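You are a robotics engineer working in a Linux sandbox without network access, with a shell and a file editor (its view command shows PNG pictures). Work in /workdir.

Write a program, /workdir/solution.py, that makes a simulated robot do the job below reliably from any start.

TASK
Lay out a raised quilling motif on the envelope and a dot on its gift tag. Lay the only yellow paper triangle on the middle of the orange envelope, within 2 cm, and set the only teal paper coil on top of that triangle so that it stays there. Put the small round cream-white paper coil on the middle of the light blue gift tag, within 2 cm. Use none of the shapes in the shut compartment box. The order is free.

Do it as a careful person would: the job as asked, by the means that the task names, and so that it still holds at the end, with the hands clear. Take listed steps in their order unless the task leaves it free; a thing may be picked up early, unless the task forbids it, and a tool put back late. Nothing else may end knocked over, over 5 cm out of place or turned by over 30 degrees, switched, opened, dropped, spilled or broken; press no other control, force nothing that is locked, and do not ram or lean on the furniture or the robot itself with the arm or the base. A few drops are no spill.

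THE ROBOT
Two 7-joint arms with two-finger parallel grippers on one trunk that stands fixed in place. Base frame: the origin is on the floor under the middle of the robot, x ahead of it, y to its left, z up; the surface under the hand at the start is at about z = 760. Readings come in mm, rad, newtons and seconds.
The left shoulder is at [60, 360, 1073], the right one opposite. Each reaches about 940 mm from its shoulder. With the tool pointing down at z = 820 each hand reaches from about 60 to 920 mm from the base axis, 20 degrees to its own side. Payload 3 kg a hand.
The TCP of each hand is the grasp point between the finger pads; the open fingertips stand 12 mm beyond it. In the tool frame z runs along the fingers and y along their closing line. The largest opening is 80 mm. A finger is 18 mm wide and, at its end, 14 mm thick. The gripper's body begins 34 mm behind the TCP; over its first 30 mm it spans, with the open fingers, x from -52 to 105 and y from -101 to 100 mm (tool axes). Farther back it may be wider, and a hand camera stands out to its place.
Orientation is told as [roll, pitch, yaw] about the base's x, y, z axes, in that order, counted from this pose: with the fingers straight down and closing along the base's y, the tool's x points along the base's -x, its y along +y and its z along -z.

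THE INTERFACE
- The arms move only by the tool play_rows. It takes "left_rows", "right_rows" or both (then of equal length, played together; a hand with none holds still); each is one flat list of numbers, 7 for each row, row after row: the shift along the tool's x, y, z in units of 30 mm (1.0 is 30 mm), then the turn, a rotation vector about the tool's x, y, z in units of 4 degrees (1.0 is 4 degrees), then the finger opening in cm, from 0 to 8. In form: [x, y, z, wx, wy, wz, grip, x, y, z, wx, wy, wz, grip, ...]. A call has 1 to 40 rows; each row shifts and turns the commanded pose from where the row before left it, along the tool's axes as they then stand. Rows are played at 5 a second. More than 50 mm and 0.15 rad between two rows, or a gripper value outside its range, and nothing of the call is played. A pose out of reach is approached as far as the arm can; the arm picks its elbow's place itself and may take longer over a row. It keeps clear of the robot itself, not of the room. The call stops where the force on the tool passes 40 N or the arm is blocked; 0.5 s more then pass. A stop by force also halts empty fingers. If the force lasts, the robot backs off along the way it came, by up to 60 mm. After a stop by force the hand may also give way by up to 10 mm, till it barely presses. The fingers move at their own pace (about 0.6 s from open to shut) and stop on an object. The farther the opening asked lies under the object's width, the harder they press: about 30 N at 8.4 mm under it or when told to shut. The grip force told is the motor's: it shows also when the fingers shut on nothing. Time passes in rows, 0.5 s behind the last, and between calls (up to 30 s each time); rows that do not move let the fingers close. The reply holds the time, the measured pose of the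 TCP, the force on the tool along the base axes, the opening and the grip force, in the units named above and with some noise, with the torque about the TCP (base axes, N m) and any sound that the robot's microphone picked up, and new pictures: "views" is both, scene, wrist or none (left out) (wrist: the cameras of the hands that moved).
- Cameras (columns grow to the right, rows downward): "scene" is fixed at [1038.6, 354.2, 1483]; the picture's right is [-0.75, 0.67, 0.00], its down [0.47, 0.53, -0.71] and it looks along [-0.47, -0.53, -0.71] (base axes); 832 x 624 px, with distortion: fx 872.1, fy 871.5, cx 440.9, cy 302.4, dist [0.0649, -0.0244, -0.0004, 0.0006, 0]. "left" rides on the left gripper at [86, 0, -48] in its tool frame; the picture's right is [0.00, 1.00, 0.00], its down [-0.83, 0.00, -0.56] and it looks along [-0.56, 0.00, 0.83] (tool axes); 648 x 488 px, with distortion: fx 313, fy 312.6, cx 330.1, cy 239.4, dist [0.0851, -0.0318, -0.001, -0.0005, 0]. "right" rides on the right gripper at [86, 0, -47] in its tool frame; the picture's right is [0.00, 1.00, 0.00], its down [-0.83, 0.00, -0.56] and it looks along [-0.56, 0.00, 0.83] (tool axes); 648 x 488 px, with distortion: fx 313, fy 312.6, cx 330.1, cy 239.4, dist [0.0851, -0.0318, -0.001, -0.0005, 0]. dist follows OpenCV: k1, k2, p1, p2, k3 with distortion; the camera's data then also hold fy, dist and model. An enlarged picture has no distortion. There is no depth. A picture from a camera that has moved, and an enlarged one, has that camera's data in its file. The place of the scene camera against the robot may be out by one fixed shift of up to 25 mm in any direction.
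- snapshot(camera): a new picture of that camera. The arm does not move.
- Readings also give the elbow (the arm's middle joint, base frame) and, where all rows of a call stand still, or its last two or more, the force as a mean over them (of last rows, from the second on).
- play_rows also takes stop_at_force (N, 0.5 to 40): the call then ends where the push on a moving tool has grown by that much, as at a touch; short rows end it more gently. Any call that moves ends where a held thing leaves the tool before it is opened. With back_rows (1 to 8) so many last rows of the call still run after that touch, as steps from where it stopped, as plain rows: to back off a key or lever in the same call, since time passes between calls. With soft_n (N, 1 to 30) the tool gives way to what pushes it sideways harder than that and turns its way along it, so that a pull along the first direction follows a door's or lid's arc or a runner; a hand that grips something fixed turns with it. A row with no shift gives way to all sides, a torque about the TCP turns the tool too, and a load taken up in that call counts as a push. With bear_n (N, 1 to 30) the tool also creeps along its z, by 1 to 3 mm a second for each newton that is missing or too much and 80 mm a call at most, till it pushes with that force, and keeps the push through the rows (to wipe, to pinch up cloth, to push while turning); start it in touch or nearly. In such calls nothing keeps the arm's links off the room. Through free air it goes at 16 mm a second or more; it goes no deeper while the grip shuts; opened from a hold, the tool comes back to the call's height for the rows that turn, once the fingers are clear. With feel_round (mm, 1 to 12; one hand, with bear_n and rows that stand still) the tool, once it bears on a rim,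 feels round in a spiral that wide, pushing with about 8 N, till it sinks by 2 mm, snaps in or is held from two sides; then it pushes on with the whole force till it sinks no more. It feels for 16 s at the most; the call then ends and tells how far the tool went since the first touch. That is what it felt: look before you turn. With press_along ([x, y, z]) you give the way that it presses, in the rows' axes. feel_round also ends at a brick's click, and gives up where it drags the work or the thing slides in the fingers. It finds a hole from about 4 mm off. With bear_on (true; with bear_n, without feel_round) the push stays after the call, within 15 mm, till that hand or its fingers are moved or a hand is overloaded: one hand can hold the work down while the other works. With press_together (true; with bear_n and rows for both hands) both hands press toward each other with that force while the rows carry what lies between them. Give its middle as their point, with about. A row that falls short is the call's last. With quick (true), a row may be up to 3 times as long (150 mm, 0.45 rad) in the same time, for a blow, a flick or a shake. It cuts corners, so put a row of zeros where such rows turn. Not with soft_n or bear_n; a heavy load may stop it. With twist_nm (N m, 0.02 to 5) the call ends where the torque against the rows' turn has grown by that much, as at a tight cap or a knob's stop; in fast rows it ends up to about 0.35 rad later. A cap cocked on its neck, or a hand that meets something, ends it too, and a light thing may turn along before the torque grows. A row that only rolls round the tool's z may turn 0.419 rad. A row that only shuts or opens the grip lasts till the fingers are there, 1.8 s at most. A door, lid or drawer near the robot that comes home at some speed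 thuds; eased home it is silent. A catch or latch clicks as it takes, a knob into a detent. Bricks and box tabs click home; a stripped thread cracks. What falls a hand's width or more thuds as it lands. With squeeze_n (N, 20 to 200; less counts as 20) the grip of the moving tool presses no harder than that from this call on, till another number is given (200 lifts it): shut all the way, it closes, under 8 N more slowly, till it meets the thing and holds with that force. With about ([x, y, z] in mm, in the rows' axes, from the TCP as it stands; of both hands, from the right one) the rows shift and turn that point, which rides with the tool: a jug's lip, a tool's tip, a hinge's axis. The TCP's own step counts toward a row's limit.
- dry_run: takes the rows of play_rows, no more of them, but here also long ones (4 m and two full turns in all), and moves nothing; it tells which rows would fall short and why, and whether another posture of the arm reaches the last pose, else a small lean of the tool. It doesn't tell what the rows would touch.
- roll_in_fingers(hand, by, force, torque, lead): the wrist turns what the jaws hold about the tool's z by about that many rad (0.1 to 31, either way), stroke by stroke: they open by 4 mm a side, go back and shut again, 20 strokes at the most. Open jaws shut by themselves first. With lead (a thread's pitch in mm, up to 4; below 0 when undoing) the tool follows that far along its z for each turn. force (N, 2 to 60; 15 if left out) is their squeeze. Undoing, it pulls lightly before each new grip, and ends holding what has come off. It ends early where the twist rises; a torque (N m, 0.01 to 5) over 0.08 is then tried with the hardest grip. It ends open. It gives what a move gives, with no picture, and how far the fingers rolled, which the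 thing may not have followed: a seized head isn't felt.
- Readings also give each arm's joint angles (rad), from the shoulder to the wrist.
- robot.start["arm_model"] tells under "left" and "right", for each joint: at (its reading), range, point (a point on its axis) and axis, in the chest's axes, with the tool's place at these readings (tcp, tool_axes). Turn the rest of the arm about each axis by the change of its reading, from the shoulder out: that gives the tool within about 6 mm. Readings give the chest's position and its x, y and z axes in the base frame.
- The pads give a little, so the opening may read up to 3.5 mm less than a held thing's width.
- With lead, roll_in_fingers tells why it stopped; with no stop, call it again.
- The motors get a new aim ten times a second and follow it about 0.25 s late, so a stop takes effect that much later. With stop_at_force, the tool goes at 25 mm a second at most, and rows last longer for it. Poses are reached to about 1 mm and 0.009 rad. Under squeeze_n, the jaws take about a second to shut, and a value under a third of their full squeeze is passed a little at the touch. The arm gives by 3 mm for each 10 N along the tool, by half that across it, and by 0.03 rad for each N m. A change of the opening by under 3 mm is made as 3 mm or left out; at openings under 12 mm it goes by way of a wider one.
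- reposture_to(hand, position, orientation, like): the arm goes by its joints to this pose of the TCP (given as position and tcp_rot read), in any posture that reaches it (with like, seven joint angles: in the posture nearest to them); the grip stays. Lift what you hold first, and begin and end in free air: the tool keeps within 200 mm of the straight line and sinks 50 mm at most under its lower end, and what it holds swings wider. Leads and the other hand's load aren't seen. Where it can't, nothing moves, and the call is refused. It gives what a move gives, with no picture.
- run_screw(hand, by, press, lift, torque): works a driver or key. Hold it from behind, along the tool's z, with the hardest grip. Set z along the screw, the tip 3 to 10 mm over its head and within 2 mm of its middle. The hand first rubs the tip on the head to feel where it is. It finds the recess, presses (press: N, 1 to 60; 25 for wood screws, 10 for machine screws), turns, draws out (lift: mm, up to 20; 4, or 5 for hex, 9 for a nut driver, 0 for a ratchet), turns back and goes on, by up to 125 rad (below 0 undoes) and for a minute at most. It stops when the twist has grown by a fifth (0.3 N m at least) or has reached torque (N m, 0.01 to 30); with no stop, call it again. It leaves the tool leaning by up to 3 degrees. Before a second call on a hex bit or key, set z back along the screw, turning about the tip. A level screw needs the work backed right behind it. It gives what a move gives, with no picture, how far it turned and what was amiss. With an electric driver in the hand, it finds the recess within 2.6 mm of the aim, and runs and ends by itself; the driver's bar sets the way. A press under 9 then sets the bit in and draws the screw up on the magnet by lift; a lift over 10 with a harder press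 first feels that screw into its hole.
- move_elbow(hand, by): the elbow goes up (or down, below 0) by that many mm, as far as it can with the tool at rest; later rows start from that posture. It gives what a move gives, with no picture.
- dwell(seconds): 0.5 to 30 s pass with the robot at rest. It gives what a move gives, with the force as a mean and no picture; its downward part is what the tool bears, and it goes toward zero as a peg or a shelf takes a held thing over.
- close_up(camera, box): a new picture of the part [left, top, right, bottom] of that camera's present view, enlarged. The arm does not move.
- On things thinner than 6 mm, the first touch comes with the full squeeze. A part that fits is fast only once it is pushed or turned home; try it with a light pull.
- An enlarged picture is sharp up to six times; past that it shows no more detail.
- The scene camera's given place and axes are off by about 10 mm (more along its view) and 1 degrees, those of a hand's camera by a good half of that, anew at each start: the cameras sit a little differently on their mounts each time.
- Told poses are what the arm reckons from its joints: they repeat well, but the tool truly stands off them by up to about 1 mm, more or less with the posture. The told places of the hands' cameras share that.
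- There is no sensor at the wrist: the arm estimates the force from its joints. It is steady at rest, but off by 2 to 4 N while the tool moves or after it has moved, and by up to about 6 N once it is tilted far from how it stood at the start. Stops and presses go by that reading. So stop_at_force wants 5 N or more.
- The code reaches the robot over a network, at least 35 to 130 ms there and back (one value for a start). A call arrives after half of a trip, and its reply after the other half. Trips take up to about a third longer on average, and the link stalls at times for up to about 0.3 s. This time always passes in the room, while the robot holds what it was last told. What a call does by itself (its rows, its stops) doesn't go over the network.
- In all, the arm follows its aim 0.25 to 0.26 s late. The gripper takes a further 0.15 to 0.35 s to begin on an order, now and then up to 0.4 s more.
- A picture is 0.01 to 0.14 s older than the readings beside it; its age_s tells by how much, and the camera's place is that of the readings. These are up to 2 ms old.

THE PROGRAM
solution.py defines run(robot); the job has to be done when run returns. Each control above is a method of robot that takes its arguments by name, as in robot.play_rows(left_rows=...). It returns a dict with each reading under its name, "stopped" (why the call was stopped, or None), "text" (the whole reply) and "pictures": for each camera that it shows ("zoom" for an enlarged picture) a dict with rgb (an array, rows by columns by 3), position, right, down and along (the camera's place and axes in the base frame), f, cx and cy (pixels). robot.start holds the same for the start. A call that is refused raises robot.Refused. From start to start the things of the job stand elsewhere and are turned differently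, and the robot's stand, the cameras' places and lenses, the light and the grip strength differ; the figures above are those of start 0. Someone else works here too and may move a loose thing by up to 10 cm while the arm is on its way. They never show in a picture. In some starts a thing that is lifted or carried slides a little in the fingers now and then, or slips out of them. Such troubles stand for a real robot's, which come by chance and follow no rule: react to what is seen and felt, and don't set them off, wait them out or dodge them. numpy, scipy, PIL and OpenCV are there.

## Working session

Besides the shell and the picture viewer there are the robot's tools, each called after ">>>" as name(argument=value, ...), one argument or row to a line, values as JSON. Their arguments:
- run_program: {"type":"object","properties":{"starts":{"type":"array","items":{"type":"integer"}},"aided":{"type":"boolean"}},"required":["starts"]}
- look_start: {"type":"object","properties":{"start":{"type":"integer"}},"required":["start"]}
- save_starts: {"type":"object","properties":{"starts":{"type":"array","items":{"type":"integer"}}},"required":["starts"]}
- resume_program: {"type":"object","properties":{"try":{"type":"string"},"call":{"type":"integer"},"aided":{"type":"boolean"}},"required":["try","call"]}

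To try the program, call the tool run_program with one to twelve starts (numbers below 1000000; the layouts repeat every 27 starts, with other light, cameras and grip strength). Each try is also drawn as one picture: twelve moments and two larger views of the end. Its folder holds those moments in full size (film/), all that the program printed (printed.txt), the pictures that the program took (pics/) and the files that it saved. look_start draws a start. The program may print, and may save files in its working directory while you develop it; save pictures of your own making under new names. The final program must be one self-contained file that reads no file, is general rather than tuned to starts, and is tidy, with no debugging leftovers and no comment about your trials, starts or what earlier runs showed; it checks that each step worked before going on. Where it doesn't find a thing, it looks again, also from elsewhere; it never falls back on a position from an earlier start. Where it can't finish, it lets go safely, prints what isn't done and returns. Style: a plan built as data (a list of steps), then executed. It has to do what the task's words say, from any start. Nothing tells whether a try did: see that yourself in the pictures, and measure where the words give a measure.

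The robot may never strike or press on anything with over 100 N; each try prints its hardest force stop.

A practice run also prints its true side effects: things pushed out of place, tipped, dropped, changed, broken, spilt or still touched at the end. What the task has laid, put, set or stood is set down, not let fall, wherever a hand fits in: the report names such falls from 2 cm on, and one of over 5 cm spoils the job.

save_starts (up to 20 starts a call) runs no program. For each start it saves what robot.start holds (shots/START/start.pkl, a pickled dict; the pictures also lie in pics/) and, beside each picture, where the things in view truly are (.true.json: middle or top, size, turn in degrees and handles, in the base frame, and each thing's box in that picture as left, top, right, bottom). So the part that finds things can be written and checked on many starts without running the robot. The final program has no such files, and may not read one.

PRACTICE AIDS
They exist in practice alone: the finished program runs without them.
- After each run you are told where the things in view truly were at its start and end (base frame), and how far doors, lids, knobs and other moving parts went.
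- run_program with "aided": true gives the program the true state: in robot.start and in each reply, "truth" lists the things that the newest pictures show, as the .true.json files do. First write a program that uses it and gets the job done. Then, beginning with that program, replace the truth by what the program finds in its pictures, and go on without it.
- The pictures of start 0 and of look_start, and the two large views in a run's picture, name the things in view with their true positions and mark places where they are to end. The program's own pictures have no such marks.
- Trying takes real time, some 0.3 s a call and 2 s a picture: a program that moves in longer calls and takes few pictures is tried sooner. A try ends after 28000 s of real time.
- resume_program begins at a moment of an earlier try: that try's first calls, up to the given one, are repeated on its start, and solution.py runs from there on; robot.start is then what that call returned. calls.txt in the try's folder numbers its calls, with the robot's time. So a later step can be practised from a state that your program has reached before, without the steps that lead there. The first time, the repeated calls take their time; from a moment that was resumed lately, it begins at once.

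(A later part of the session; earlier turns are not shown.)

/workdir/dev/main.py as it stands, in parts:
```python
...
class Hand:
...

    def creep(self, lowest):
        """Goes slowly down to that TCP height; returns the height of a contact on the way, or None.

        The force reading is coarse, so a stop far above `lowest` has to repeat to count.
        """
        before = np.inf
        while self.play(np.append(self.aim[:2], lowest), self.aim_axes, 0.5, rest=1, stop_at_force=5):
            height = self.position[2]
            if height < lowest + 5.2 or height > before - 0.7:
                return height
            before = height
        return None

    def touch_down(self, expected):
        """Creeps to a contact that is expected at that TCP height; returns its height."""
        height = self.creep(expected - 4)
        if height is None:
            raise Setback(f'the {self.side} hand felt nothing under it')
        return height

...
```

>>> resume_program(
  try="084_start1171",
  call=140,
)

```text
start 1171: the program ran to its end; ended at 252 s after 9 calls; force stops 0; side effects: teal coil is still touched; picture: runs/085_start1171/film.png
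truly, at the start (base frame, mm): quilled triangle middle [420.0, 168.0, 762.0], turned -41.0 degrees; gift envelope middle [700.0, 50.0, 760.0], turned -91.0 degrees; quilled coil middle [542.0, 49.0, 762.0], turned 170.0 degrees; quilled coil middle [480.0, -75.0, 762.0], turned 96.0 degrees; gift tag middle [688.0, -179.0, 760.0], turned -82.0 degrees; quilled triangle middle [671.0, 193.0, 762.0], turned -90.0 degrees; orange envelope end middle [701.0, 124.0, 760.0], turned to 0.1 degrees (shut 0.0, open 70.0); craft glue tip cap middle [670.0, -250.0, 767.0], turned -90.0 degrees; craft glue nozzle middle [643.0, 28.0, 772.0], turned -20.0 degrees; quilled triangle middle [774.0, 95.0, 762.0], turned -90.0 degrees; craft glue bottle middle [628.0, -15.0, 772.0], turned -20.0 degrees; quilled triangle middle [753.0, 66.0, 762.0], turned -90.0 degrees; tweezer leg middle [664.0, 444.0, 765.0], turned to -0.0 degrees (shut 0.0, open 6.0); quilled triangle middle [794.0, 78.0, 762.0], turned -90.0 degrees; craft tweezers middle [670.0, 444.0, 765.0], turned -78.0 degrees; orange envelope end middle [699.0, -24.0, 761.0], turned to -0.6 degrees (shut 0.0, open 70.0)
truly, at the end (base frame, mm): quilled triangle middle [701.0, 49.0, 764.0], turned -23.0 degrees; gift envelope middle [700.0, 50.0, 760.0], turned -91.0 degrees; quilled coil middle [698.0, 50.0, 774.0], turned 174.0 degrees; quilled coil middle [688.0, -179.0, 763.0], turned 95.0 degrees; gift tag middle [688.0, -179.0, 760.0], turned -82.0 degrees; craft glue nozzle middle [643.0, 28.0, 772.0], turned -20.0 degrees; quilled triangle middle [753.0, 66.0, 762.0], turned -90.0 degrees; orange envelope end middle [699.0, -24.0, 761.0], turned to -0.6 degrees (shut 0.0, open 70.0); orange envelope end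 middle [701.0, 124.0, 760.0], turned to 0.1 degrees (shut 0.0, open 70.0); orange envelope flap middle [699.0, -34.0, 760.0], turned to -0.0 degrees (shut 0.0, open 178.0); quilled triangle middle [774.0, 95.0, 762.0], turned -90.0 degrees; craft glue bottle middle [628.0, -15.0, 772.0], turned -20.0 degrees; quilled triangle middle [793.0, 26.0, 762.0], turned -90.0 degrees; quilled triangle middle [794.0, 78.0, 762.0], turned -90.0 degrees; quilled triangle middle [803.0, 55.0, 762.0], turned -90.0 degrees; quilled triangle middle [800.0, 0.0, 763.0], turned -90.0 degrees
truly, parts that move: orange envelope end turns from 0 (shut) to 70 (open) degrees: 0.1 at the start, 0 to 0.1 on the way, 0.1 at the end; tweezer leg turns from 0 (shut) to 6 (open) degrees: -0 at the start, -0 to -0 on the way, -0 at the end; orange envelope end turns from 0 (shut) to 70 (open) degrees: -0.6 at the start, -1.1 to -0.5 on the way, -0.6 at the end; green envelope end turns from 0 (shut) to 70 (open) degrees: 0.1 at the start, 0.1 to 0.1 on the way, 0.1 at the end; green envelope end turns from 0 (shut) to 70 (open) degrees: 0.1 at the start, 0.1 to 0.1 on the way, 0.1 at the end; orange envelope end turns from 0 (shut) to 70 (open) degrees: 0.1 at the start, -0.6 to 0.1 on the way, -0.6 at the end; green envelope end turns from 0 (shut) to 70 (open) degrees: -0.6 at the start, -0.6 to -0.6 on the way, -0.6 at the end; orange envelope flap turns from 0 (shut) to 178 (open) degrees: -0 at the start, -0 to -0 on the way, -0 at the end
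{'t': 241.9, 'left_position': [697.8, 49.2, 778.0], 'left_ft_force': [0.4, 1.1, 5.7], 'left_gripper_width': 6.9, 'stopped': None}
[697.8, 49.2, 778.0] [0.4, 1.1, 5.6]
[697.7, 49.3, 778.0] [0.9, 0.7, 4.2]
[697.8, 49.2, 778.0] [-0.2, 1.0, 3.0]
[697.3, 49.6, 778.0] [0.4, 0.8, 0.9]
[697.1, 49.5, 779.0] [0.1, 0.2, 0.4]
[697.0, 49.7, 780.1] [-0.2, -0.2, 0.4]
[697.1, 49.6, 784.1] [-0.7, -0.8, -0.3]
```

```bash
cd /workdir && cp dev/main.py solution.py; ls runs | tail -2; ls runs/$(ls runs | tail -1)/pics | grep -v json | tail -3
```

```text
084_start1171
085_start1171
173_zoom.png
181_zoom.png
```

```bash
cd /workdir/dev && python3 - <<'E'
s=open('main.py').read()
a='''    def creep(self, lowest):
        """Goes slowly down to that TCP height; returns the height of a contact on the way, or None.

        The force reading is coarse, so a stop far above `lowest` has to repeat to count.
        """'''
b='''    def creep(self, lowest, leeway=5.2):
        """Goes slowly down to that TCP height; returns the height of a contact on the way, or None.

        The force reading is coarse, so a stop over `leeway` above `lowest` has to repeat to count.
        """'''
assert a in s; s=s.replace(a,b)
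a='if height < lowest + 5.2 or'; assert a in s; s=s.replace(a,'if height < lowest + leeway or')
a='height = self.creep(expected - 4)'; assert a in s; s=s.replace(a,'height = self.creep(expected - 6, leeway=7.2)')
open('main.py','w').write(s)
E
diff good_072.py main.py; cp main.py ../solution.py; awk 'length>110' main.py | wc -l
```

```text
36a37
> GLARE = 238                 # pixel value from which a picture's colours wash out
259a261,262
>     if sheet is TAG:    # under a lamp its hue washes out, while its blue fills the camera's range
>         score = np.maximum(score, (flat.rgb[..., 2] - GLARE) / 50)
609c612
<     def creep(self, lowest):
---
>     def creep(self, lowest, leeway=5.2):
612c615
<         The force reading is coarse, so a stop far above `lowest` has to repeat to count.
---
>         The force reading is coarse, so a stop over `leeway` above `lowest` has to repeat to count.
617c620
<             if height < lowest + 5.2 or height > before - 0.7:
---
>             if height < lowest + leeway or height > before - 0.7:
624c627
<         height = self.creep(expected - 4)
---
>         height = self.creep(expected - 6, leeway=7.2)
0
```

>>> run_program(
  starts=[2000,2001,2002,2003,2004,2005,2006,2007,2008,2009,2010,2011],
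)

```text
start 2000: the program ran to its end; ended at 262 s after 148 calls; force stops 0; side effects: none; picture: runs/086_start2000/film.png
truly, at the start (base frame, mm): quilled triangle middle [505.0, 98.0, 762.0], turned 17.0 degrees; gift envelope middle [700.0, 0.0, 760.0], turned -91.0 degrees; quilled coil middle [543.0, 94.0, 762.0], turned -75.0 degrees; quilled coil middle [436.0, -167.0, 762.0], turned -159.0 degrees; gift tag middle [594.0, -383.0, 760.0], turned -98.0 degrees; craft glue tip cap middle [670.0, -300.0, 767.0], turned -90.0 degrees; gift tag middle [740.0, -400.0, 760.0], turned -82.0 degrees; quilled triangle middle [671.0, 143.0, 762.0], turned -90.0 degrees; orange envelope end middle [701.0, 74.0, 760.0], turned to 0.1 degrees (shut 0.0, open 70.0); green envelope end middle [646.0, -579.0, 760.0], turned to 0.1 degrees (shut 0.0, open 70.0); craft glue nozzle middle [643.0, -22.0, 772.0], turned -20.0 degrees; gift envelope middle [720.0, -575.0, 760.0], turned 3.0 degrees; craft glue bottle middle [628.0, -65.0, 772.0], turned -20.0 degrees; quilled triangle middle [753.0, 16.0, 762.0], turned -90.0 degrees; quilled triangle middle [773.0, 46.0, 762.0], turned -90.0 degrees; tweezer leg middle [664.0, 394.0, 765.0], turned to -0.0 degrees (shut 0.0, open 6.0)
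truly, at the end (base frame, mm): quilled triangle middle [702.0, -1.0, 764.0], turned -21.0 degrees; gift envelope middle [700.0, 0.0, 760.0], turned -91.0 degrees; quilled coil middle [699.0, 0.0, 769.0], turned -74.0 degrees; quilled coil middle [593.0, -384.0, 763.0], turned -159.0 degrees; gift tag middle [594.0, -383.0, 760.0], turned -98.0 degrees; green envelope end middle [646.0, -579.0, 760.0], turned to 0.1 degrees (shut 0.0, open 70.0); craft glue tip cap middle [670.0, -300.0, 767.0], turned -90.0 degrees; gift tag middle [740.0, -400.0, 760.0], turned -82.0 degrees; gift envelope middle [720.0, -575.0, 760.0], turned 3.0 degrees; green envelope end middle [794.0, -571.0, 761.0], turned to -0.6 degrees (shut 0.0, open 70.0); compartment box middle [822.0, 445.0, 772.0], turned -90.0 degrees; quilled triangle middle [671.0, 143.0, 762.0], turned -90.0 degrees
truly, parts that move: orange envelope end turns from 0 (shut) to 70 (open) degrees: 0.1 at the start, -0.6 to 0.1 on the way, -0.6 at the end; green envelope end turns from 0 (shut) to 70 (open) degrees: 0.1 at the start, 0.1 to 0.1 on the way, 0.1 at the end; tweezer leg turns from 0 (shut) to 6 (open) degrees: -0 at the start, -0 to -0 on the way, -0 at the end; orange envelope end turns from 0 (shut) to 70 (open) degrees: 0.1 at the start, 0 to 0.1 on the way, 0.1 at the end; orange envelope end turns from 0 (shut) to 70 (open) degrees: -0.6 at the start, -1.1 to -0.5 on the way, -0.6 at the end; green envelope end turns from 0 (shut) to 70 (open) degrees: 0.1 at the start, 0.1 to 0.1 on the way, 0.1 at the end; green envelope end turns from 0 (shut) to 70 (open) degrees: -0.6 at the start, -0.6 to -0.6 on the way, -0.6 at the end; orange envelope flap turns from 0 (shut) to 178 (open) degrees: -0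 at the start, -0 to -0 on the way, -0 at the end
Done: the motif is on the envelope and the dot is on the tag.

start 2001: the program ran to its end; ended at 250 s after 142 calls; force stops 0; side effects: none; picture: runs/086_start2001/film.png
truly, at the start (base frame, mm): quilled triangle middle [611.0, 122.0, 762.0], turned 139.0 degrees; gift envelope middle [750.0, 0.0, 760.0], turned -91.0 degrees; quilled coil middle [607.0, 249.0, 762.0], turned -128.0 degrees; quilled coil middle [542.0, -99.0, 762.0], turned -57.0 degrees; gift tag middle [708.0, -179.0, 760.0], turned -146.0 degrees; craft glue tip cap middle [720.0, -300.0, 767.0], turned -90.0 degrees; craft glue bottle middle [678.0, -65.0, 772.0], turned -20.0 degrees; gift tag middle [790.0, -400.0, 760.0], turned -82.0 degrees; orange envelope flap middle [749.0, -84.0, 760.0], turned to -0.0 degrees (shut 0.0, open 178.0); orange envelope end middle [749.0, -74.0, 761.0], turned to -0.6 degrees (shut 0.0, open 70.0); craft glue nozzle middle [693.0, -22.0, 772.0], turned -20.0 degrees; quilled triangle middle [721.0, 143.0, 762.0], turned -90.0 degrees; green envelope end middle [696.0, -579.0, 760.0], turned to 0.1 degrees (shut 0.0, open 70.0); orange envelope end middle [751.0, 74.0, 760.0], turned to 0.1 degrees (shut 0.0, open 70.0); tweezer leg middle [714.0, 394.0, 765.0], turned to -0.0 degrees (shut 0.0, open 6.0); gift envelope middle [770.0, -575.0, 760.0], turned 3.0 degrees
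truly, at the end (base frame, mm): quilled triangle middle [749.0, -1.0, 764.0], turned 156.0 degrees; gift envelope middle [750.0, 0.0, 760.0], turned -91.0 degrees; quilled coil middle [750.0, -2.0, 769.0], turned -129.0 degrees; quilled coil middle [709.0, -180.0, 763.0], turned -58.0 degrees; gift tag middle [708.0, -179.0, 760.0], turned -146.0 degrees; tweezer leg middle [714.0, 394.0, 765.0], turned to -0.0 degrees (shut 0.0, open 6.0); craft tweezers middle [720.0, 394.0, 765.0], turned -78.0 degrees; green envelope end middle [696.0, -579.0, 760.0], turned to 0.1 degrees (shut 0.0, open 70.0); craft glue tip cap middle [720.0, -300.0, 767.0], turned -90.0 degrees; gift envelope middle [770.0, -575.0, 760.0], turned 3.0 degrees; gift tag middle [790.0, -400.0, 760.0], turned -82.0 degrees
truly, parts that move: orange envelope flap turns from 0 (shut) to 178 (open) degrees: -0 at the start, -0 to -0 on the way, -0 at the end; orange envelope end turns from 0 (shut) to 70 (open) degrees: -0.6 at the start, -1.1 to -0.5 on the way, -0.6 at the end; green envelope end turns from 0 (shut) to 70 (open) degrees: 0.1 at the start, 0.1 to 0.1 on the way, 0.1 at the end; orange envelope end turns from 0 (shut) to 70 (open) degrees: 0.1 at the start, 0 to 0.1 on the way, 0.1 at the end; tweezer leg turns from 0 (shut) to 6 (open) degrees: -0 at the start, -0 to -0 on the way, -0 at the end; orange envelope end turns from 0 (shut) to 70 (open) degrees: 0.1 at the start, -0.6 to 0.1 on the way, -0.6 at the end; compartment box lid turns from 0 (shut) to 115 (open) degrees: -0 at the start, -0 to -0 on the way, -0 at the end
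Done: the motif is on the envelope and the dot is on the tag.

start 2002: the program ran to its end; ended at 237 s after 138 calls; force stops 0; side effects: none; picture: runs/086_start2002/film.png
truly, at the start (base frame, mm): quilled triangle middle [468.0, 66.0, 762.0], turned -90.0 degrees; gift envelope middle [650.0, 0.0, 760.0], turned -91.0 degrees; quilled coil middle [524.0, 25.0, 762.0], turned -76.0 degrees; quilled coil middle [333.0, -215.0, 762.0], turned -172.0 degrees; gift tag middle [565.0, -302.0, 760.0], turned -93.0 degrees; quilled triangle middle [621.0, 143.0, 762.0], turned -90.0 degrees; orange envelope end middle [651.0, 74.0, 760.0], turned to 0.1 degrees (shut 0.0, open 70.0); craft glue nozzle middle [593.0, -22.0, 772.0], turned -20.0 degrees; craft glue bottle middle [578.0, -65.0, 772.0], turned -20.0 degrees; quilled triangle middle [703.0, 16.0, 762.0], turned -90.0 degrees; quilled triangle middle [723.0, 46.0, 762.0], turned -90.0 degrees; quilled triangle middle [744.0, 28.0, 762.0], turned -90.0 degrees; orange envelope end middle [649.0, -74.0, 761.0], turned to -0.6 degrees (shut 0.0, open 70.0); orange envelope flap middle [649.0, -84.0, 760.0], turned to -0.0 degrees (shut 0.0, open 178.0); quilled triangle middle [753.0, 5.0, 762.0], turned -90.0 degrees; craft glue tip cap middle [620.0, -300.0, 767.0], turned -90.0 degrees
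truly, at the end (base frame, mm): quilled triangle middle [652.0, 0.0, 764.0], turned -24.0 degrees; gift envelope middle [650.0, 0.0, 760.0], turned -91.0 degrees; quilled coil middle [651.0, 0.0, 769.0], turned -76.0 degrees; quilled coil middle [564.0, -303.0, 763.0], turned -173.0 degrees; gift tag middle [565.0, -302.0, 760.0], turned -93.0 degrees; craft tweezers middle [620.0, 394.0, 765.0], turned -78.0 degrees; tweezer leg middle [614.0, 394.0, 765.0], turned to -0.0 degrees (shut 0.0, open 6.0); green envelope end middle [596.0, -579.0, 760.0], turned to 0.1 degrees (shut 0.0, open 70.0); craft glue tip cap middle [620.0, -300.0, 767.0], turned -90.0 degrees; gift tag middle [690.0, -400.0, 760.0], turned -82.0 degrees; gift envelope middle [670.0, -575.0, 760.0], turned 3.0 degrees; green envelope end middle [744.0, -571.0, 761.0], turned to -0.6 degrees (shut 0.0, open 70.0); quilled triangle middle [621.0, 143.0, 762.0], turned -90.0 degrees
truly, parts that move: orange envelope end turns from 0 (shut) to 70 (open) degrees: 0.1 at the start, 0 to 0.1 on the way, 0.1 at the end; orange envelope end turns from 0 (shut) to 70 (open) degrees: -0.6 at the start, -1.1 to -0.5 on the way, -0.6 at the end; orange envelope flap turns from 0 (shut) to 178 (open) degrees: -0 at the start, -0 to -0 on the way, -0 at the end; green envelope end turns from 0 (shut) to 70 (open) degrees: 0.1 at the start, 0.1 to 0.1 on the way, 0.1 at the end; green envelope end turns from 0 (shut) to 70 (open) degrees: 0.1 at the start, 0.1 to 0.1 on the way, 0.1 at the end; orange envelope end turns from 0 (shut) to 70 (open) degrees: 0.1 at the start, -0.6 to 0.1 on the way, -0.6 at the end; tweezer leg turns from 0 (shut) to 6 (open) degrees: -0 at the start, -0 to -0 on the way, -0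 at the end; green envelope end turns from 0 (shut) to 70 (open) degrees: -0.6 at the start, -0.6 to -0.6 on the way, -0.6 at the end
Done: the motif is on the envelope and the dot is on the tag.

start 2003: the program ran to its end; ended at 241 s after 136 calls; force stops 0; side effects: none; picture: runs/086_start2003/film.png
truly, at the start (base frame, mm): quilled triangle middle [384.0, 43.0, 762.0], turned -19.0 degrees; gift envelope middle [650.0, -50.0, 760.0], turned -91.0 degrees; quilled coil middle [487.0, -31.0, 762.0], turned 50.0 degrees; quilled coil middle [425.0, -171.0, 762.0], turned 102.0 degrees; gift tag middle [737.0, -293.0, 760.0], turned 45.0 degrees; quilled triangle middle [621.0, 93.0, 762.0], turned -90.0 degrees; craft glue tip cap middle [620.0, -350.0, 767.0], turned -90.0 degrees; craft glue nozzle middle [593.0, -72.0, 772.0], turned -20.0 degrees; orange envelope end middle [651.0, 24.0, 760.0], turned to 0.1 degrees (shut 0.0, open 70.0); craft glue bottle middle [578.0, -115.0, 772.0], turned -20.0 degrees; quilled triangle middle [703.0, -34.0, 762.0], turned -90.0 degrees; gift tag middle [690.0, -450.0, 760.0], turned -82.0 degrees; quilled triangle middle [723.0, -5.0, 762.0], turned -90.0 degrees; orange envelope flap middle [649.0, -134.0, 760.0], turned to -0.0 degrees (shut 0.0, open 178.0); orange envelope end middle [649.0, -124.0, 761.0], turned to -0.6 degrees (shut 0.0, open 70.0); quilled triangle middle [744.0, -22.0, 762.0], turned -90.0 degrees
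truly, at the end (base frame, mm): quilled triangle middle [655.0, -50.0, 764.0], turned -18.0 degrees; gift envelope middle [650.0, -50.0, 760.0], turned -91.0 degrees; quilled coil middle [654.0, -49.0, 769.0], turned 49.0 degrees; quilled coil middle [736.0, -294.0, 763.0], turned 102.0 degrees; gift tag middle [738.0, -293.0, 760.0], turned 46.0 degrees; craft tweezers middle [620.0, 344.0, 765.0], turned -78.0 degrees; craft glue tip cap middle [620.0, -350.0, 767.0], turned -90.0 degrees; tweezer leg middle [614.0, 344.0, 765.0], turned to -0.0 degrees (shut 0.0, open 6.0); felt pen middle [626.0, 562.0, 765.0], turned -16.0 degrees; green envelope end middle [596.0, -629.0, 760.0], turned to 0.1 degrees (shut 0.0, open 70.0); gift tag middle [690.0, -450.0, 760.0], turned -82.0 degrees; pen cap middle [678.0, 547.0, 765.0], turned -16.0 degrees; gift envelope middle [670.0, -625.0, 760.0], turned 3.0 degrees; quilled triangle middle [752.0, 406.0, 766.0], turned -90.0 degrees; quilled triangle middle [754.0, 473.0, 766.0], turned -90.0 degrees; compartment box lid middle [768.0, 395.0, 783.0], turned to -0.0 degrees (shut 0.0, open 115.0)
truly, parts that move: orange envelope end turns from 0 (shut) to 70 (open) degrees: 0.1 at the start, 0 to 0.1 on the way, 0.1 at the end; orange envelope flap turns from 0 (shut) to 178 (open) degrees: -0 at the start, -0 to -0 on the way, -0 at the end; orange envelope end turns from 0 (shut) to 70 (open) degrees: -0.6 at the start, -1.1 to -0.5 on the way, -0.6 at the end; green envelope end turns from 0 (shut) to 70 (open) degrees: 0.1 at the start, 0.1 to 0.1 on the way, 0.1 at the end; green envelope end turns from 0 (shut) to 70 (open) degrees: 0.1 at the start, 0.1 to 0.1 on the way, 0.1 at the end; tweezer leg turns from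 0 (shut) to 6 (open) degrees: -0 at the start, -0 to -0 on the way, -0 at the end; orange envelope end turns from 0 (shut) to 70 (open) degrees: 0.1 at the start, -0.6 to 0.1 on the way, -0.6 at the end; green envelope end turns from 0 (shut) to 70 (open) degrees: -0.6 at the start, -0.6 to -0.6 on the way, -0.6 at the end
Done: the motif is on the envelope and the dot is on the tag.

start 2004: the program ran to its end; ended at 239 s after 141 calls; force stops 0; side effects: none; picture: runs/086_start2004/film.png
truly, at the start (base frame, mm): quilled triangle middle [554.0, 99.0, 762.0], turned 148.0 degrees; gift envelope middle [700.0, -50.0, 760.0], turned -91.0 degrees; quilled coil middle [583.0, 192.0, 762.0], turned 88.0 degrees; quilled coil middle [468.0, -193.0, 762.0], turned -111.0 degrees; gift tag middle [624.0, -239.0, 760.0], turned 42.0 degrees; craft glue tip cap middle [670.0, -350.0, 767.0], turned -90.0 degrees; craft glue bottle middle [628.0, -115.0, 772.0], turned -20.0 degrees; quilled triangle middle [671.0, 93.0, 762.0], turned -90.0 degrees; orange envelope flap middle [699.0, -134.0, 760.0], turned to -0.0 degrees (shut 0.0, open 178.0); craft glue nozzle middle [643.0, -72.0, 772.0], turned -20.0 degrees; orange envelope end middle [699.0, -124.0, 761.0], turned to -0.6 degrees (shut 0.0, open 70.0); tweezer leg middle [664.0, 344.0, 765.0], turned to -0.0 degrees (shut 0.0, open 6.0); craft tweezers middle [670.0, 344.0, 765.0], turned -78.0 degrees; orange envelope end middle [701.0, 24.0, 760.0], turned to 0.1 degrees (shut 0.0, open 70.0); gift tag middle [740.0, -450.0, 760.0], turned -82.0 degrees; quilled triangle middle [774.0, 317.0, 766.0], turned -90.0 degrees
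truly, at the end (base frame, mm): quilled triangle middle [699.0, -51.0, 764.0], turned 157.0 degrees; gift envelope middle [700.0, -50.0, 760.0], turned -91.0 degrees; quilled coil middle [701.0, -52.0, 769.0], turned 88.0 degrees; quilled coil middle [624.0, -239.0, 763.0], turned -111.0 degrees; gift tag middle [624.0, -239.0, 760.0], turned 42.0 degrees; craft tweezers middle [670.0, 344.0, 765.0], turned -78.0 degrees; tweezer leg middle [664.0, 344.0, 765.0], turned to -0.0 degrees (shut 0.0, open 6.0); craft glue tip cap middle [670.0, -350.0, 767.0], turned -90.0 degrees; green envelope end middle [646.0, -629.0, 760.0], turned to 0.1 degrees (shut 0.0, open 70.0); gift tag middle [740.0, -450.0, 760.0], turned -82.0 degrees; gift envelope middle [720.0, -625.0, 760.0], turned 3.0 degrees; quilled triangle middle [775.0, 344.0, 766.0], turned -90.0 degrees; quilled triangle middle [774.0, 317.0, 766.0], turned -90.0 degrees; quilled triangle middle [802.0, 406.0, 766.0], turned -90.0 degrees; quilled triangle middle [803.0, 384.0, 766.0], turned -90.0 degrees; compartment box lid middle [818.0, 395.0, 783.0], turned to -0.0 degrees (shut 0.0, open 115.0)
truly, parts that move: orange envelope flap turns from 0 (shut) to 178 (open) degrees: -0 at the start, -0 to -0 on the way, -0 at the end; orange envelope end turns from 0 (shut) to 70 (open) degrees: -0.6 at the start, -1.1 to -0.5 on the way, -0.6 at the end; tweezer leg turns from 0 (shut) to 6 (open) degrees: -0 at the start, -0 to -0 on the way, -0 at the end; orange envelope end turns from 0 (shut) to 70 (open) degrees: 0.1 at the start, 0 to 0.1 on the way, 0.1 at the end; orange envelope end turns from 0 (shut) to 70 (open) degrees: 0.1 at the start, -0.6 to 0.1 on the way, -0.6 at the end; green envelope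 end turns from 0 (shut) to 70 (open) degrees: 0.1 at the start, 0.1 to 0.1 on the way, 0.1 at the end; compartment box lid turns from 0 (shut) to 115 (open) degrees: -0 at the start, -0 to -0 on the way, -0 at the end
Done: the motif is on the envelope and the dot is on the tag.

start 2005: the program ran to its end; ended at 256 s after 146 calls; force stops 0; side effects: none; picture: runs/086_start2005/film.png
truly, at the start (base frame, mm): quilled triangle middle [643.0, 175.0, 762.0], turned -169.0 degrees; gift envelope middle [750.0, 0.0, 760.0], turned -91.0 degrees; quilled coil middle [673.0, 201.0, 762.0], turned -8.0 degrees; quilled coil middle [389.0, -226.0, 762.0], turned 155.0 degrees; gift tag middle [704.0, -160.0, 760.0], turned 178.0 degrees; craft glue tip cap middle [720.0, -300.0, 767.0], turned -90.0 degrees; gift tag middle [790.0, -400.0, 760.0], turned -82.0 degrees; quilled triangle middle [721.0, 143.0, 762.0], turned -90.0 degrees; craft glue bottle middle [678.0, -65.0, 772.0], turned -20.0 degrees; tweezer leg middle [714.0, 394.0, 765.0], turned to -0.0 degrees (shut 0.0, open 6.0); green envelope end middle [696.0, -579.0, 760.0], turned to 0.1 degrees (shut 0.0, open 70.0); craft tweezers middle [720.0, 394.0, 765.0], turned -78.0 degrees; orange envelope flap middle [749.0, -84.0, 760.0], turned to -0.0 degrees (shut 0.0, open 178.0); orange envelope end middle [749.0, -74.0, 761.0], turned to -0.6 degrees (shut 0.0, open 70.0); gift envelope middle [770.0, -575.0, 760.0], turned 3.0 degrees; orange envelope end middle [751.0, 74.0, 760.0], turned to 0.1 degrees (shut 0.0, open 70.0)
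truly, at the end (base frame, mm): quilled triangle middle [749.0, 0.0, 764.0], turned 157.0 degrees; gift envelope middle [750.0, 0.0, 760.0], turned -91.0 degrees; quilled coil middle [750.0, -1.0, 769.0], turned -9.0 degrees; quilled coil middle [704.0, -160.0, 763.0], turned 155.0 degrees; gift tag middle [704.0, -160.0, 760.0], turned 178.0 degrees; tweezer leg middle [714.0, 394.0, 765.0], turned to -0.0 degrees (shut 0.0, open 6.0); craft tweezers middle [720.0, 394.0, 765.0], turned -78.0 degrees; green envelope end middle [696.0, -579.0, 760.0], turned to 0.1 degrees (shut 0.0, open 70.0); craft glue tip cap middle [720.0, -300.0, 767.0], turned -90.0 degrees; gift envelope middle [770.0, -575.0, 760.0], turned 3.0 degrees; gift tag middle [790.0, -400.0, 760.0], turned -82.0 degrees; quilled triangle middle [825.0, 394.0, 766.0], turned -90.0 degrees; quilled triangle middle [823.0, 367.0, 766.0], turned -90.0 degrees
truly, parts that move: tweezer leg turns from 0 (shut) to 6 (open) degrees: -0 at the start, -0 to -0 on the way, -0 at the end; green envelope end turns from 0 (shut) to 70 (open) degrees: 0.1 at the start, 0.1 to 0.1 on the way, 0.1 at the end; orange envelope flap turns from 0 (shut) to 178 (open) degrees: -0 at the start, -0 to -0 on the way, -0 at the end; orange envelope end turns from 0 (shut) to 70 (open) degrees: -0.6 at the start, -1.1 to -0.5 on the way, -0.6 at the end; orange envelope end turns from 0 (shut) to 70 (open) degrees: 0.1 at the start, 0 to 0.1 on the way, 0.1 at the end; orange envelope end turns from 0 (shut) to 70 (open) degrees: 0.1 at the start, -0.6 to 0.1 on the way, 0.1 at the end
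Done: the motif is on the envelope and the dot is on the tag.

start 2006: the program ran to its end; ended at 293 s after 166 calls; force stops 0; side effects: none; picture: runs/086_start2006/film.png
truly, at the start (base frame, mm): quilled triangle middle [591.0, 129.0, 762.0], turned -43.0 degrees; gift envelope middle [700.0, 0.0, 760.0], turned -91.0 degrees; quilled coil middle [561.0, 276.0, 762.0], turned 33.0 degrees; quilled coil middle [394.0, -180.0, 762.0], turned -64.0 degrees; gift tag middle [800.0, -210.0, 760.0], turned -153.0 degrees; craft glue bottle middle [628.0, -65.0, 772.0], turned -20.0 degrees; craft glue tip cap middle [670.0, -300.0, 767.0], turned -90.0 degrees; quilled triangle middle [671.0, 143.0, 762.0], turned -90.0 degrees; tweezer leg middle [664.0, 394.0, 765.0], turned to -0.0 degrees (shut 0.0, open 6.0); craft tweezers middle [670.0, 394.0, 765.0], turned -78.0 degrees; craft glue nozzle middle [643.0, -22.0, 772.0], turned -20.0 degrees; orange envelope flap middle [699.0, -84.0, 760.0], turned to -0.0 degrees (shut 0.0, open 178.0); orange envelope end middle [699.0, -74.0, 761.0], turned to -0.6 degrees (shut 0.0, open 70.0); orange envelope end middle [701.0, 74.0, 760.0], turned to 0.1 degrees (shut 0.0, open 70.0); quilled triangle middle [773.0, 367.0, 766.0], turned -90.0 degrees; quilled triangle middle [798.0, 365.0, 766.0], turned -90.0 degrees
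truly, at the end (base frame, mm): quilled triangle middle [702.0, -1.0, 764.0], turned -23.0 degrees; gift envelope middle [700.0, 0.0, 760.0], turned -91.0 degrees; quilled coil middle [700.0, 0.0, 769.0], turned 32.0 degrees; quilled coil middle [799.0, -210.0, 763.0], turned -68.0 degrees; gift tag middle [800.0, -210.0, 760.0], turned -153.0 degrees; tweezer leg middle [664.0, 394.0, 765.0], turned to -0.0 degrees (shut 0.0, open 6.0); craft tweezers middle [670.0, 394.0, 765.0], turned -78.0 degrees; green envelope end middle [646.0, -579.0, 760.0], turned to 0.1 degrees (shut 0.0, open 70.0); craft glue tip cap middle [670.0, -300.0, 767.0], turned -90.0 degrees; gift tag middle [740.0, -400.0, 760.0], turned -82.0 degrees; gift envelope middle [720.0, -575.0, 760.0], turned 3.0 degrees; quilled triangle middle [773.0, 367.0, 766.0], turned -90.0 degrees; compartment box lid middle [818.0, 445.0, 783.0], turned to -0.0 degrees (shut 0.0, open 115.0); green envelope end middle [794.0, -571.0, 761.0], turned to -0.6 degrees (shut 0.0, open 70.0); compartment box middle [822.0, 445.0, 772.0], turned -90.0 degrees; quilled triangle middle [671.0, 143.0, 762.0], turned -90.0 degrees
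truly, parts that move: tweezer leg turns from 0 (shut) to 6 (open) degrees: -0 at the start, -0 to -0 on the way, -0 at the end; orange envelope flap turns from 0 (shut) to 178 (open) degrees: -0 at the start, -0 to -0 on the way, -0 at the end; orange envelope end turns from 0 (shut) to 70 (open) degrees: -0.6 at the start, -1.1 to -0.5 on the way, -0.6 at the end; orange envelope end turns from 0 (shut) to 70 (open) degrees: 0.1 at the start, 0 to 0.1 on the way, 0.1 at the end; green envelope end turns from 0 (shut) to 70 (open) degrees: 0.1 at the start, 0.1 to 0.1 on the way, 0.1 at the end; orange envelope end turns from 0 (shut) to 70 (open) degrees: 0.1 at the start, -0.6 to 0.1 on the way, -0.6 at the end; green envelope end turns from 0 (shut) to 70 (open) degrees: 0.1 at the start, 0.1 to 0.1 on the way, 0.1 at the end; green envelope end turns from 0 (shut) to 70 (open) degrees: -0.6 at the start, -0.6 to -0.6 on the way, -0.6 at the end
Setback: the yellow triangle slipped out of the fingers.
Done: the motif is on the envelope and the dot is on the tag.

start 2007: the program ran to its end; ended at 251 s after 137 calls; force stops 0; side effects: none; picture: runs/086_start2007/film.png
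truly, at the start (base frame, mm): quilled triangle middle [458.0, 144.0, 762.0], turned 78.0 degrees; gift envelope middle [700.0, 50.0, 760.0], turned -91.0 degrees; quilled coil middle [552.0, 67.0, 762.0], turned 148.0 degrees; quilled coil middle [520.0, -50.0, 762.0], turned -90.0 degrees; gift tag middle [693.0, -140.0, 760.0], turned -164.0 degrees; quilled triangle middle [671.0, 193.0, 762.0], turned -90.0 degrees; tweezer leg middle [664.0, 444.0, 765.0], turned to -0.0 degrees (shut 0.0, open 6.0); craft tweezers middle [670.0, 444.0, 765.0], turned -78.0 degrees; orange envelope end middle [701.0, 124.0, 760.0], turned to 0.1 degrees (shut 0.0, open 70.0); quilled triangle middle [774.0, 417.0, 766.0], turned -90.0 degrees; craft glue tip cap middle [670.0, -250.0, 767.0], turned -90.0 degrees; quilled triangle middle [798.0, 415.0, 766.0], turned -90.0 degrees; quilled triangle middle [775.0, 444.0, 766.0], turned -90.0 degrees; craft glue bottle middle [628.0, -15.0, 772.0], turned -20.0 degrees; quilled triangle middle [775.0, 481.0, 766.0], turned -90.0 degrees; quilled triangle middle [774.0, 95.0, 762.0], turned -90.0 degrees
truly, at the end (base frame, mm): quilled triangle middle [699.0, 50.0, 764.0], turned 156.0 degrees; gift envelope middle [700.0, 50.0, 760.0], turned -91.0 degrees; quilled coil middle [699.0, 49.0, 769.0], turned 147.0 degrees; quilled coil middle [693.0, -142.0, 763.0], turned -90.0 degrees; gift tag middle [693.0, -140.0, 760.0], turned -164.0 degrees; tweezer leg middle [664.0, 444.0, 765.0], turned to -0.0 degrees (shut 0.0, open 6.0); green envelope end middle [646.0, -529.0, 760.0], turned to 0.1 degrees (shut 0.0, open 70.0); craft tweezers middle [670.0, 444.0, 765.0], turned -78.0 degrees; gift envelope middle [720.0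, -525.0, 760.0], turned 3.0 degrees; craft glue tip cap middle [670.0, -250.0, 767.0], turned -90.0 degrees; gift tag middle [740.0, -350.0, 760.0], turned -82.0 degrees; quilled triangle middle [671.0, 193.0, 762.0], turned -90.0 degrees; green envelope end middle [794.0, -521.0, 761.0], turned to -0.6 degrees (shut 0.0, open 70.0); compartment box middle [822.0, 495.0, 772.0], turned -90.0 degrees
truly, parts that move: tweezer leg turns from 0 (shut) to 6 (open) degrees: -0 at the start, -0 to -0 on the way, -0 at the end; orange envelope end turns from 0 (shut) to 70 (open) degrees: 0.1 at the start, -0.6 to 0.1 on the way, -0.6 at the end; green envelope end turns from 0 (shut) to 70 (open) degrees: 0.1 at the start, 0.1 to 0.1 on the way, 0.1 at the end; green envelope end turns from 0 (shut) to 70 (open) degrees: 0.1 at the start, 0.1 to 0.1 on the way, 0.1 at the end; green envelope end turns from 0 (shut) to 70 (open) degrees: -0.6 at the start, -0.6 to -0.6 on the way, -0.6 at the end; orange envelope end turns from 0 (shut) to 70 (open) degrees: 0.1 at the start, -0 to 0.1 on the way, 0.1 at the end; orange envelope end turns from 0 (shut) to 70 (open) degrees: -0.6 at the start, -0.6 to -0.6 on the way, -0.6 at the end; orange envelope flap turns from 0 (shut) to 178 (open) degrees: -0 at the start, -0 to -0 on the way, -0 at the end
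Done: the motif is on the envelope and the dot is on the tag.

start 2008: the program ran to its end; ended at 242 s after 135 calls; force stops 0; side effects: none; picture: runs/086_start2008/film.png
truly, at the start (base frame, mm): quilled triangle middle [420.0, 168.0, 762.0], turned -41.0 degrees; gift envelope middle [700.0, 50.0, 760.0], turned -91.0 degrees; quilled coil middle [542.0, 49.0, 762.0], turned 170.0 degrees; quilled coil middle [480.0, -75.0, 762.0], turned 96.0 degrees; gift tag middle [688.0, -179.0, 760.0], turned -82.0 degrees; quilled triangle middle [671.0, 193.0, 762.0], turned -90.0 degrees; craft glue tip cap middle [670.0, -250.0, 767.0], turned -90.0 degrees; tweezer leg middle [664.0, 444.0, 765.0], turned to -0.0 degrees (shut 0.0, open 6.0); craft tweezers middle [670.0, 444.0, 765.0], turned -78.0 degrees; orange envelope end middle [701.0, 124.0, 760.0], turned to 0.1 degrees (shut 0.0, open 70.0); craft glue bottle middle [628.0, -15.0, 772.0], turned -20.0 degrees; gift tag middle [740.0, -350.0, 760.0], turned -82.0 degrees; craft glue nozzle middle [643.0, 28.0, 772.0], turned -20.0 degrees; orange envelope flap middle [699.0, -34.0, 760.0], turned to -0.0 degrees (shut 0.0, open 178.0); orange envelope end middle [699.0, -24.0, 761.0], turned to -0.6 degrees (shut 0.0, open 70.0); quilled triangle middle [775.0, 444.0, 766.0], turned -90.0 degrees
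truly, at the end (base frame, mm): quilled triangle middle [701.0, 48.0, 764.0], turned -23.0 degrees; gift envelope middle [700.0, 50.0, 760.0], turned -91.0 degrees; quilled coil middle [699.0, 49.0, 769.0], turned 168.0 degrees; quilled coil middle [689.0, -181.0, 763.0], turned 93.0 degrees; gift tag middle [688.0, -179.0, 760.0], turned -82.0 degrees; tweezer leg middle [664.0, 444.0, 765.0], turned to -0.0 degrees (shut 0.0, open 6.0); green envelope end middle [646.0, -529.0, 760.0], turned to 0.1 degrees (shut 0.0, open 70.0); craft tweezers middle [670.0, 444.0, 765.0], turned -78.0 degrees; gift envelope middle [720.0, -525.0, 760.0], turned 3.0 degrees; craft glue tip cap middle [670.0, -250.0, 767.0], turned -90.0 degrees; felt pen middle [676.0, 662.0, 765.0], turned -16.0 degrees; gift tag middle [740.0, -350.0, 760.0], turned -82.0 degrees; quilled triangle middle [775.0, 444.0, 766.0], turned -90.0 degrees; quilled triangle middle [775.0, 481.0, 766.0], turned -90.0 degrees; quilled triangle middle [778.0, 508.0, 766.0], turned -90.0 degrees; quilled triangle middle [671.0, 193.0, 762.0], turned -90.0 degrees
truly, parts that move: tweezer leg turns from 0 (shut) to 6 (open) degrees: -0 at the start, -0 to -0 on the way, -0 at the end; orange envelope end turns from 0 (shut) to 70 (open) degrees: 0.1 at the start, 0 to 0.1 on the way, 0.1 at the end; orange envelope flap turns from 0 (shut) to 178 (open) degrees: -0 at the start, -0 to -0 on the way, -0 at the end; orange envelope end turns from 0 (shut) to 70 (open) degrees: -0.6 at the start, -1.1 to -0.5 on the way, -0.6 at the end; orange envelope end turns from 0 (shut) to 70 (open) degrees: 0.1 at the start, -0.6 to 0.1 on the way, -0.6 at the end; green envelope end turns from 0 (shut) to 70 (open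) degrees: 0.1 at the start, 0.1 to 0.1 on the way, 0.1 at the end; green envelope end turns from 0 (shut) to 70 (open) degrees: 0.1 at the start, 0.1 to 0.1 on the way, 0.1 at the end; green envelope end turns from 0 (shut) to 70 (open) degrees: -0.6 at the start, -0.6 to -0.6 on the way, -0.6 at the end
Done: the motif is on the envelope and the dot is on the tag.

start 2009: the program ran to its end; ended at 241 s after 146 calls; force stops 0; side effects: none; picture: runs/086_start2009/film.png
truly, at the start (base frame, mm): quilled triangle middle [619.0, 194.0, 762.0], turned 41.0 degrees; gift envelope middle [700.0, 50.0, 760.0], turned -91.0 degrees; quilled coil middle [562.0, 57.0, 762.0], turned 123.0 degrees; quilled coil middle [520.0, -50.0, 762.0], turned -90.0 degrees; gift tag middle [754.0, -252.0, 760.0], turned -35.0 degrees; craft glue tip cap middle [670.0, -250.0, 767.0], turned -90.0 degrees; craft glue bottle middle [628.0, -15.0, 772.0], turned -20.0 degrees; orange envelope flap middle [699.0, -34.0, 760.0], turned to -0.0 degrees (shut 0.0, open 178.0); quilled triangle middle [671.0, 193.0, 762.0], turned -90.0 degrees; orange envelope end middle [699.0, -24.0, 761.0], turned to -0.6 degrees (shut 0.0, open 70.0); craft glue nozzle middle [643.0, 28.0, 772.0], turned -20.0 degrees; gift tag middle [740.0, -350.0, 760.0], turned -82.0 degrees; orange envelope end middle [701.0, 124.0, 760.0], turned to 0.1 degrees (shut 0.0, open 70.0); tweezer leg middle [664.0, 444.0, 765.0], turned to -0.0 degrees (shut 0.0, open 6.0); craft tweezers middle [670.0, 444.0, 765.0], turned -78.0 degrees; quilled triangle middle [800.0, 0.0, 763.0], turned -90.0 degrees
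truly, at the end (base frame, mm): quilled triangle middle [702.0, 49.0, 764.0], turned -22.0 degrees; gift envelope middle [700.0, 50.0, 760.0], turned -91.0 degrees; quilled coil middle [702.0, 49.0, 769.0], turned 123.0 degrees; quilled coil middle [753.0, -252.0, 763.0], turned -91.0 degrees; gift tag middle [754.0, -252.0, 760.0], turned -35.0 degrees; green envelope end middle [646.0, -529.0, 760.0], turned to 0.1 degrees (shut 0.0, open 70.0); gift envelope middle [720.0, -525.0, 760.0], turned 3.0 degrees; craft glue tip cap middle [670.0, -250.0, 767.0], turned -90.0 degrees; gift tag middle [740.0, -350.0, 760.0], turned -82.0 degrees; quilled triangle middle [671.0, 193.0, 762.0], turned -90.0 degrees; green envelope end middle [794.0, -521.0, 761.0], turned to -0.6 degrees (shut 0.0, open 70.0); compartment box middle [822.0, 495.0, 772.0], turned -90.0 degrees
truly, parts that move: orange envelope flap turns from 0 (shut) to 178 (open) degrees: -0 at the start, -0 to -0 on the way, -0 at the end; orange envelope end turns from 0 (shut) to 70 (open) degrees: -0.6 at the start, -1.1 to -0.5 on the way, -0.6 at the end; orange envelope end turns from 0 (shut) to 70 (open) degrees: 0.1 at the start, 0 to 0.1 on the way, 0.1 at the end; tweezer leg turns from 0 (shut) to 6 (open) degrees: -0 at the start, -0 to -0 on the way, -0 at the end; green envelope end turns from 0 (shut) to 70 (open) degrees: 0.1 at the start, -0.6 to 0.1 on the way, -0.6 at the end; orange envelope end turns from 0 (shut) to 70 (open) degrees: 0.1 at the start, -0.6 to 0.1 on the way, -0.6 at the end; green envelope end turns from 0 (shut) to 70 (open) degrees: 0.1 at the start, 0.1 to 0.1 on the way, 0.1 at the end; green envelope end turns from 0 (shut) to 70 (open) degrees: -0.6 at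 the start, -0.6 to -0.6 on the way, -0.6 at the end
Done: the motif is on the envelope and the dot is on the tag.

start 2010: the program ran to its end; ended at 225 s after 136 calls; force stops 0; side effects: none; picture: runs/086_start2010/film.png
truly, at the start (base frame, mm): quilled triangle middle [501.0, 205.0, 762.0], turned 119.0 degrees; gift envelope middle [650.0, 50.0, 760.0], turned -91.0 degrees; quilled coil middle [497.0, 288.0, 762.0], turned -30.0 degrees; quilled coil middle [428.0, -88.0, 762.0], turned 129.0 degrees; gift tag middle [605.0, -180.0, 760.0], turned 94.0 degrees; craft glue tip cap middle [620.0, -250.0, 767.0], turned -90.0 degrees; craft glue bottle middle [578.0, -15.0, 772.0], turned -20.0 degrees; orange envelope flap middle [649.0, -34.0, 760.0], turned to -0.0 degrees (shut 0.0, open 178.0); gift tag middle [690.0, -350.0, 760.0], turned -82.0 degrees; quilled triangle middle [621.0, 193.0, 762.0], turned -90.0 degrees; orange envelope end middle [649.0, -24.0, 761.0], turned to -0.6 degrees (shut 0.0, open 70.0); craft glue nozzle middle [593.0, 28.0, 772.0], turned -20.0 degrees; tweezer leg middle [614.0, 444.0, 765.0], turned to -0.0 degrees (shut 0.0, open 6.0); craft tweezers middle [620.0, 444.0, 765.0], turned -78.0 degrees; orange envelope end middle [651.0, 124.0, 760.0], turned to 0.1 degrees (shut 0.0, open 70.0); quilled triangle middle [723.0, 417.0, 766.0], turned -90.0 degrees
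truly, at the end (base frame, mm): quilled triangle middle [650.0, 50.0, 764.0], turned 157.0 degrees; gift envelope middle [650.0, 50.0, 760.0], turned -91.0 degrees; quilled coil middle [651.0, 48.0, 769.0], turned -30.0 degrees; quilled coil middle [604.0, -180.0, 763.0], turned 130.0 degrees; gift tag middle [605.0, -180.0, 760.0], turned 95.0 degrees; green envelope end middle [596.0, -529.0, 760.0], turned to 0.1 degrees (shut 0.0, open 70.0); gift envelope middle [670.0, -525.0, 760.0], turned 3.0 degrees; craft glue tip cap middle [620.0, -250.0, 767.0], turned -90.0 degrees; gift tag middle [690.0, -350.0, 760.0], turned -82.0 degrees; green envelope end middle [744.0, -521.0, 761.0], turned to -0.6 degrees (shut 0.0, open 70.0); quilled triangle middle [621.0, 193.0, 762.0], turned -90.0 degrees; compartment box middle [772.0, 495.0, 772.0], turned -90.0 degrees
truly, parts that move: orange envelope flap turns from 0 (shut) to 178 (open) degrees: -0 at the start, -0 to -0 on the way, -0 at the end; orange envelope end turns from 0 (shut) to 70 (open) degrees: -0.6 at the start, -1.1 to -0.5 on the way, -0.6 at the end; tweezer leg turns from 0 (shut) to 6 (open) degrees: -0 at the start, -0 to -0 on the way, -0 at the end; orange envelope end turns from 0 (shut) to 70 (open) degrees: 0.1 at the start, 0 to 0.1 on the way, 0.1 at the end; green envelope end turns from 0 (shut) to 70 (open) degrees: 0.1 at the start, 0.1 to 0.1 on the way, 0.1 at the end; orange envelope end turns from 0 (shut) to 70 (open) degrees: 0.1 at the start, -0.6 to 0.1 on the way, -0.6 at the end; green envelope end turns from 0 (shut) to 70 (open) degrees: 0.1 at the start, 0.1 to 0.1 on the way, 0.1 at the end; green envelope end turns from 0 (shut) to 70 (open) degrees: -0.6 at the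 start, -0.6 to -0.6 on the way, -0.6 at the end
Done: the motif is on the envelope and the dot is on the tag.

start 2011: the program ran to its end; ended at 277 s after 150 calls; force stops 0; side effects: none; picture: runs/086_start2011/film.png
truly, at the start (base frame, mm): quilled triangle middle [633.0, 102.0, 762.0], turned 156.0 degrees; gift envelope middle [750.0, -50.0, 760.0], turned -91.0 degrees; quilled coil middle [663.0, 195.0, 762.0], turned 41.0 degrees; quilled coil middle [542.0, -159.0, 762.0], turned -7.0 degrees; gift tag middle [643.0, -319.0, 760.0], turned -2.0 degrees; quilled triangle middle [721.0, 93.0, 762.0], turned -90.0 degrees; orange envelope end middle [751.0, 24.0, 760.0], turned to 0.1 degrees (shut 0.0, open 70.0); craft glue bottle middle [678.0, -115.0, 772.0], turned -20.0 degrees; tweezer leg middle [714.0, 344.0, 765.0], turned to -0.0 degrees (shut 0.0, open 6.0); craft tweezers middle [720.0, 344.0, 765.0], turned -78.0 degrees; craft glue nozzle middle [693.0, -72.0, 772.0], turned -20.0 degrees; quilled triangle middle [823.0, -4.0, 762.0], turned -90.0 degrees; quilled triangle middle [823.0, 317.0, 766.0], turned -90.0 degrees; quilled triangle middle [803.0, -34.0, 762.0], turned -90.0 degrees; craft glue tip cap middle [720.0, -350.0, 767.0], turned -90.0 degrees; orange envelope end middle [749.0, -124.0, 761.0], turned to -0.6 degrees (shut 0.0, open 70.0)
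truly, at the end (base frame, mm): quilled triangle middle [741.0, -47.0, 764.0], turned 156.0 degrees; gift envelope middle [750.0, -50.0, 760.0], turned -91.0 degrees; quilled coil middle [742.0, -47.0, 769.0], turned 42.0 degrees; quilled coil middle [642.0, -320.0, 763.0], turned -3.0 degrees; gift tag middle [643.0, -319.0, 760.0], turned -2.0 degrees; craft tweezers middle [720.0, 344.0, 765.0], turned -78.0 degrees; tweezer leg middle [714.0, 344.0, 765.0], turned to -0.0 degrees (shut 0.0, open 6.0); craft glue tip cap middle [720.0, -350.0, 767.0], turned -90.0 degrees; green envelope end middle [696.0, -629.0, 760.0], turned to 0.1 degrees (shut 0.0, open 70.0); gift tag middle [790.0, -450.0, 760.0], turned -82.0 degrees; gift envelope middle [770.0, -625.0, 760.0], turned 3.0 degrees
truly, parts that move: orange envelope end turns from 0 (shut) to 70 (open) degrees: 0.1 at the start, 0 to 0.1 on the way, 0.1 at the end; tweezer leg turns from 0 (shut) to 6 (open) degrees: -0 at the start, -0 to -0 on the way, -0 at the end; orange envelope end turns from 0 (shut) to 70 (open) degrees: -0.6 at the start, -0.6 to -0.6 on the way, -0.6 at the end; orange envelope end turns from 0 (shut) to 70 (open) degrees: 0.1 at the start, -0.6 to 0.1 on the way, -0.6 at the end; green envelope end turns from 0 (shut) to 70 (open) degrees: 0.1 at the start, 0.1 to 0.1 on the way, 0.1 at the end; orange envelope flap turns from 0 (shut) to 178 (open) degrees: -0 at the start, -0 to -0 on the way, -0 at the end; orange envelope end turns from 0 (shut) to 70 (open) degrees: -1.1 at the start, -1.1 to -0.5 on the way, -0.6 at the end; compartment box lid turns from 0 (shut) to 115 (open) degrees: -0 at the start, -0 to -0 on the way, -0 at the end
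Done: the motif is on the envelope and the dot is on the tag.
```

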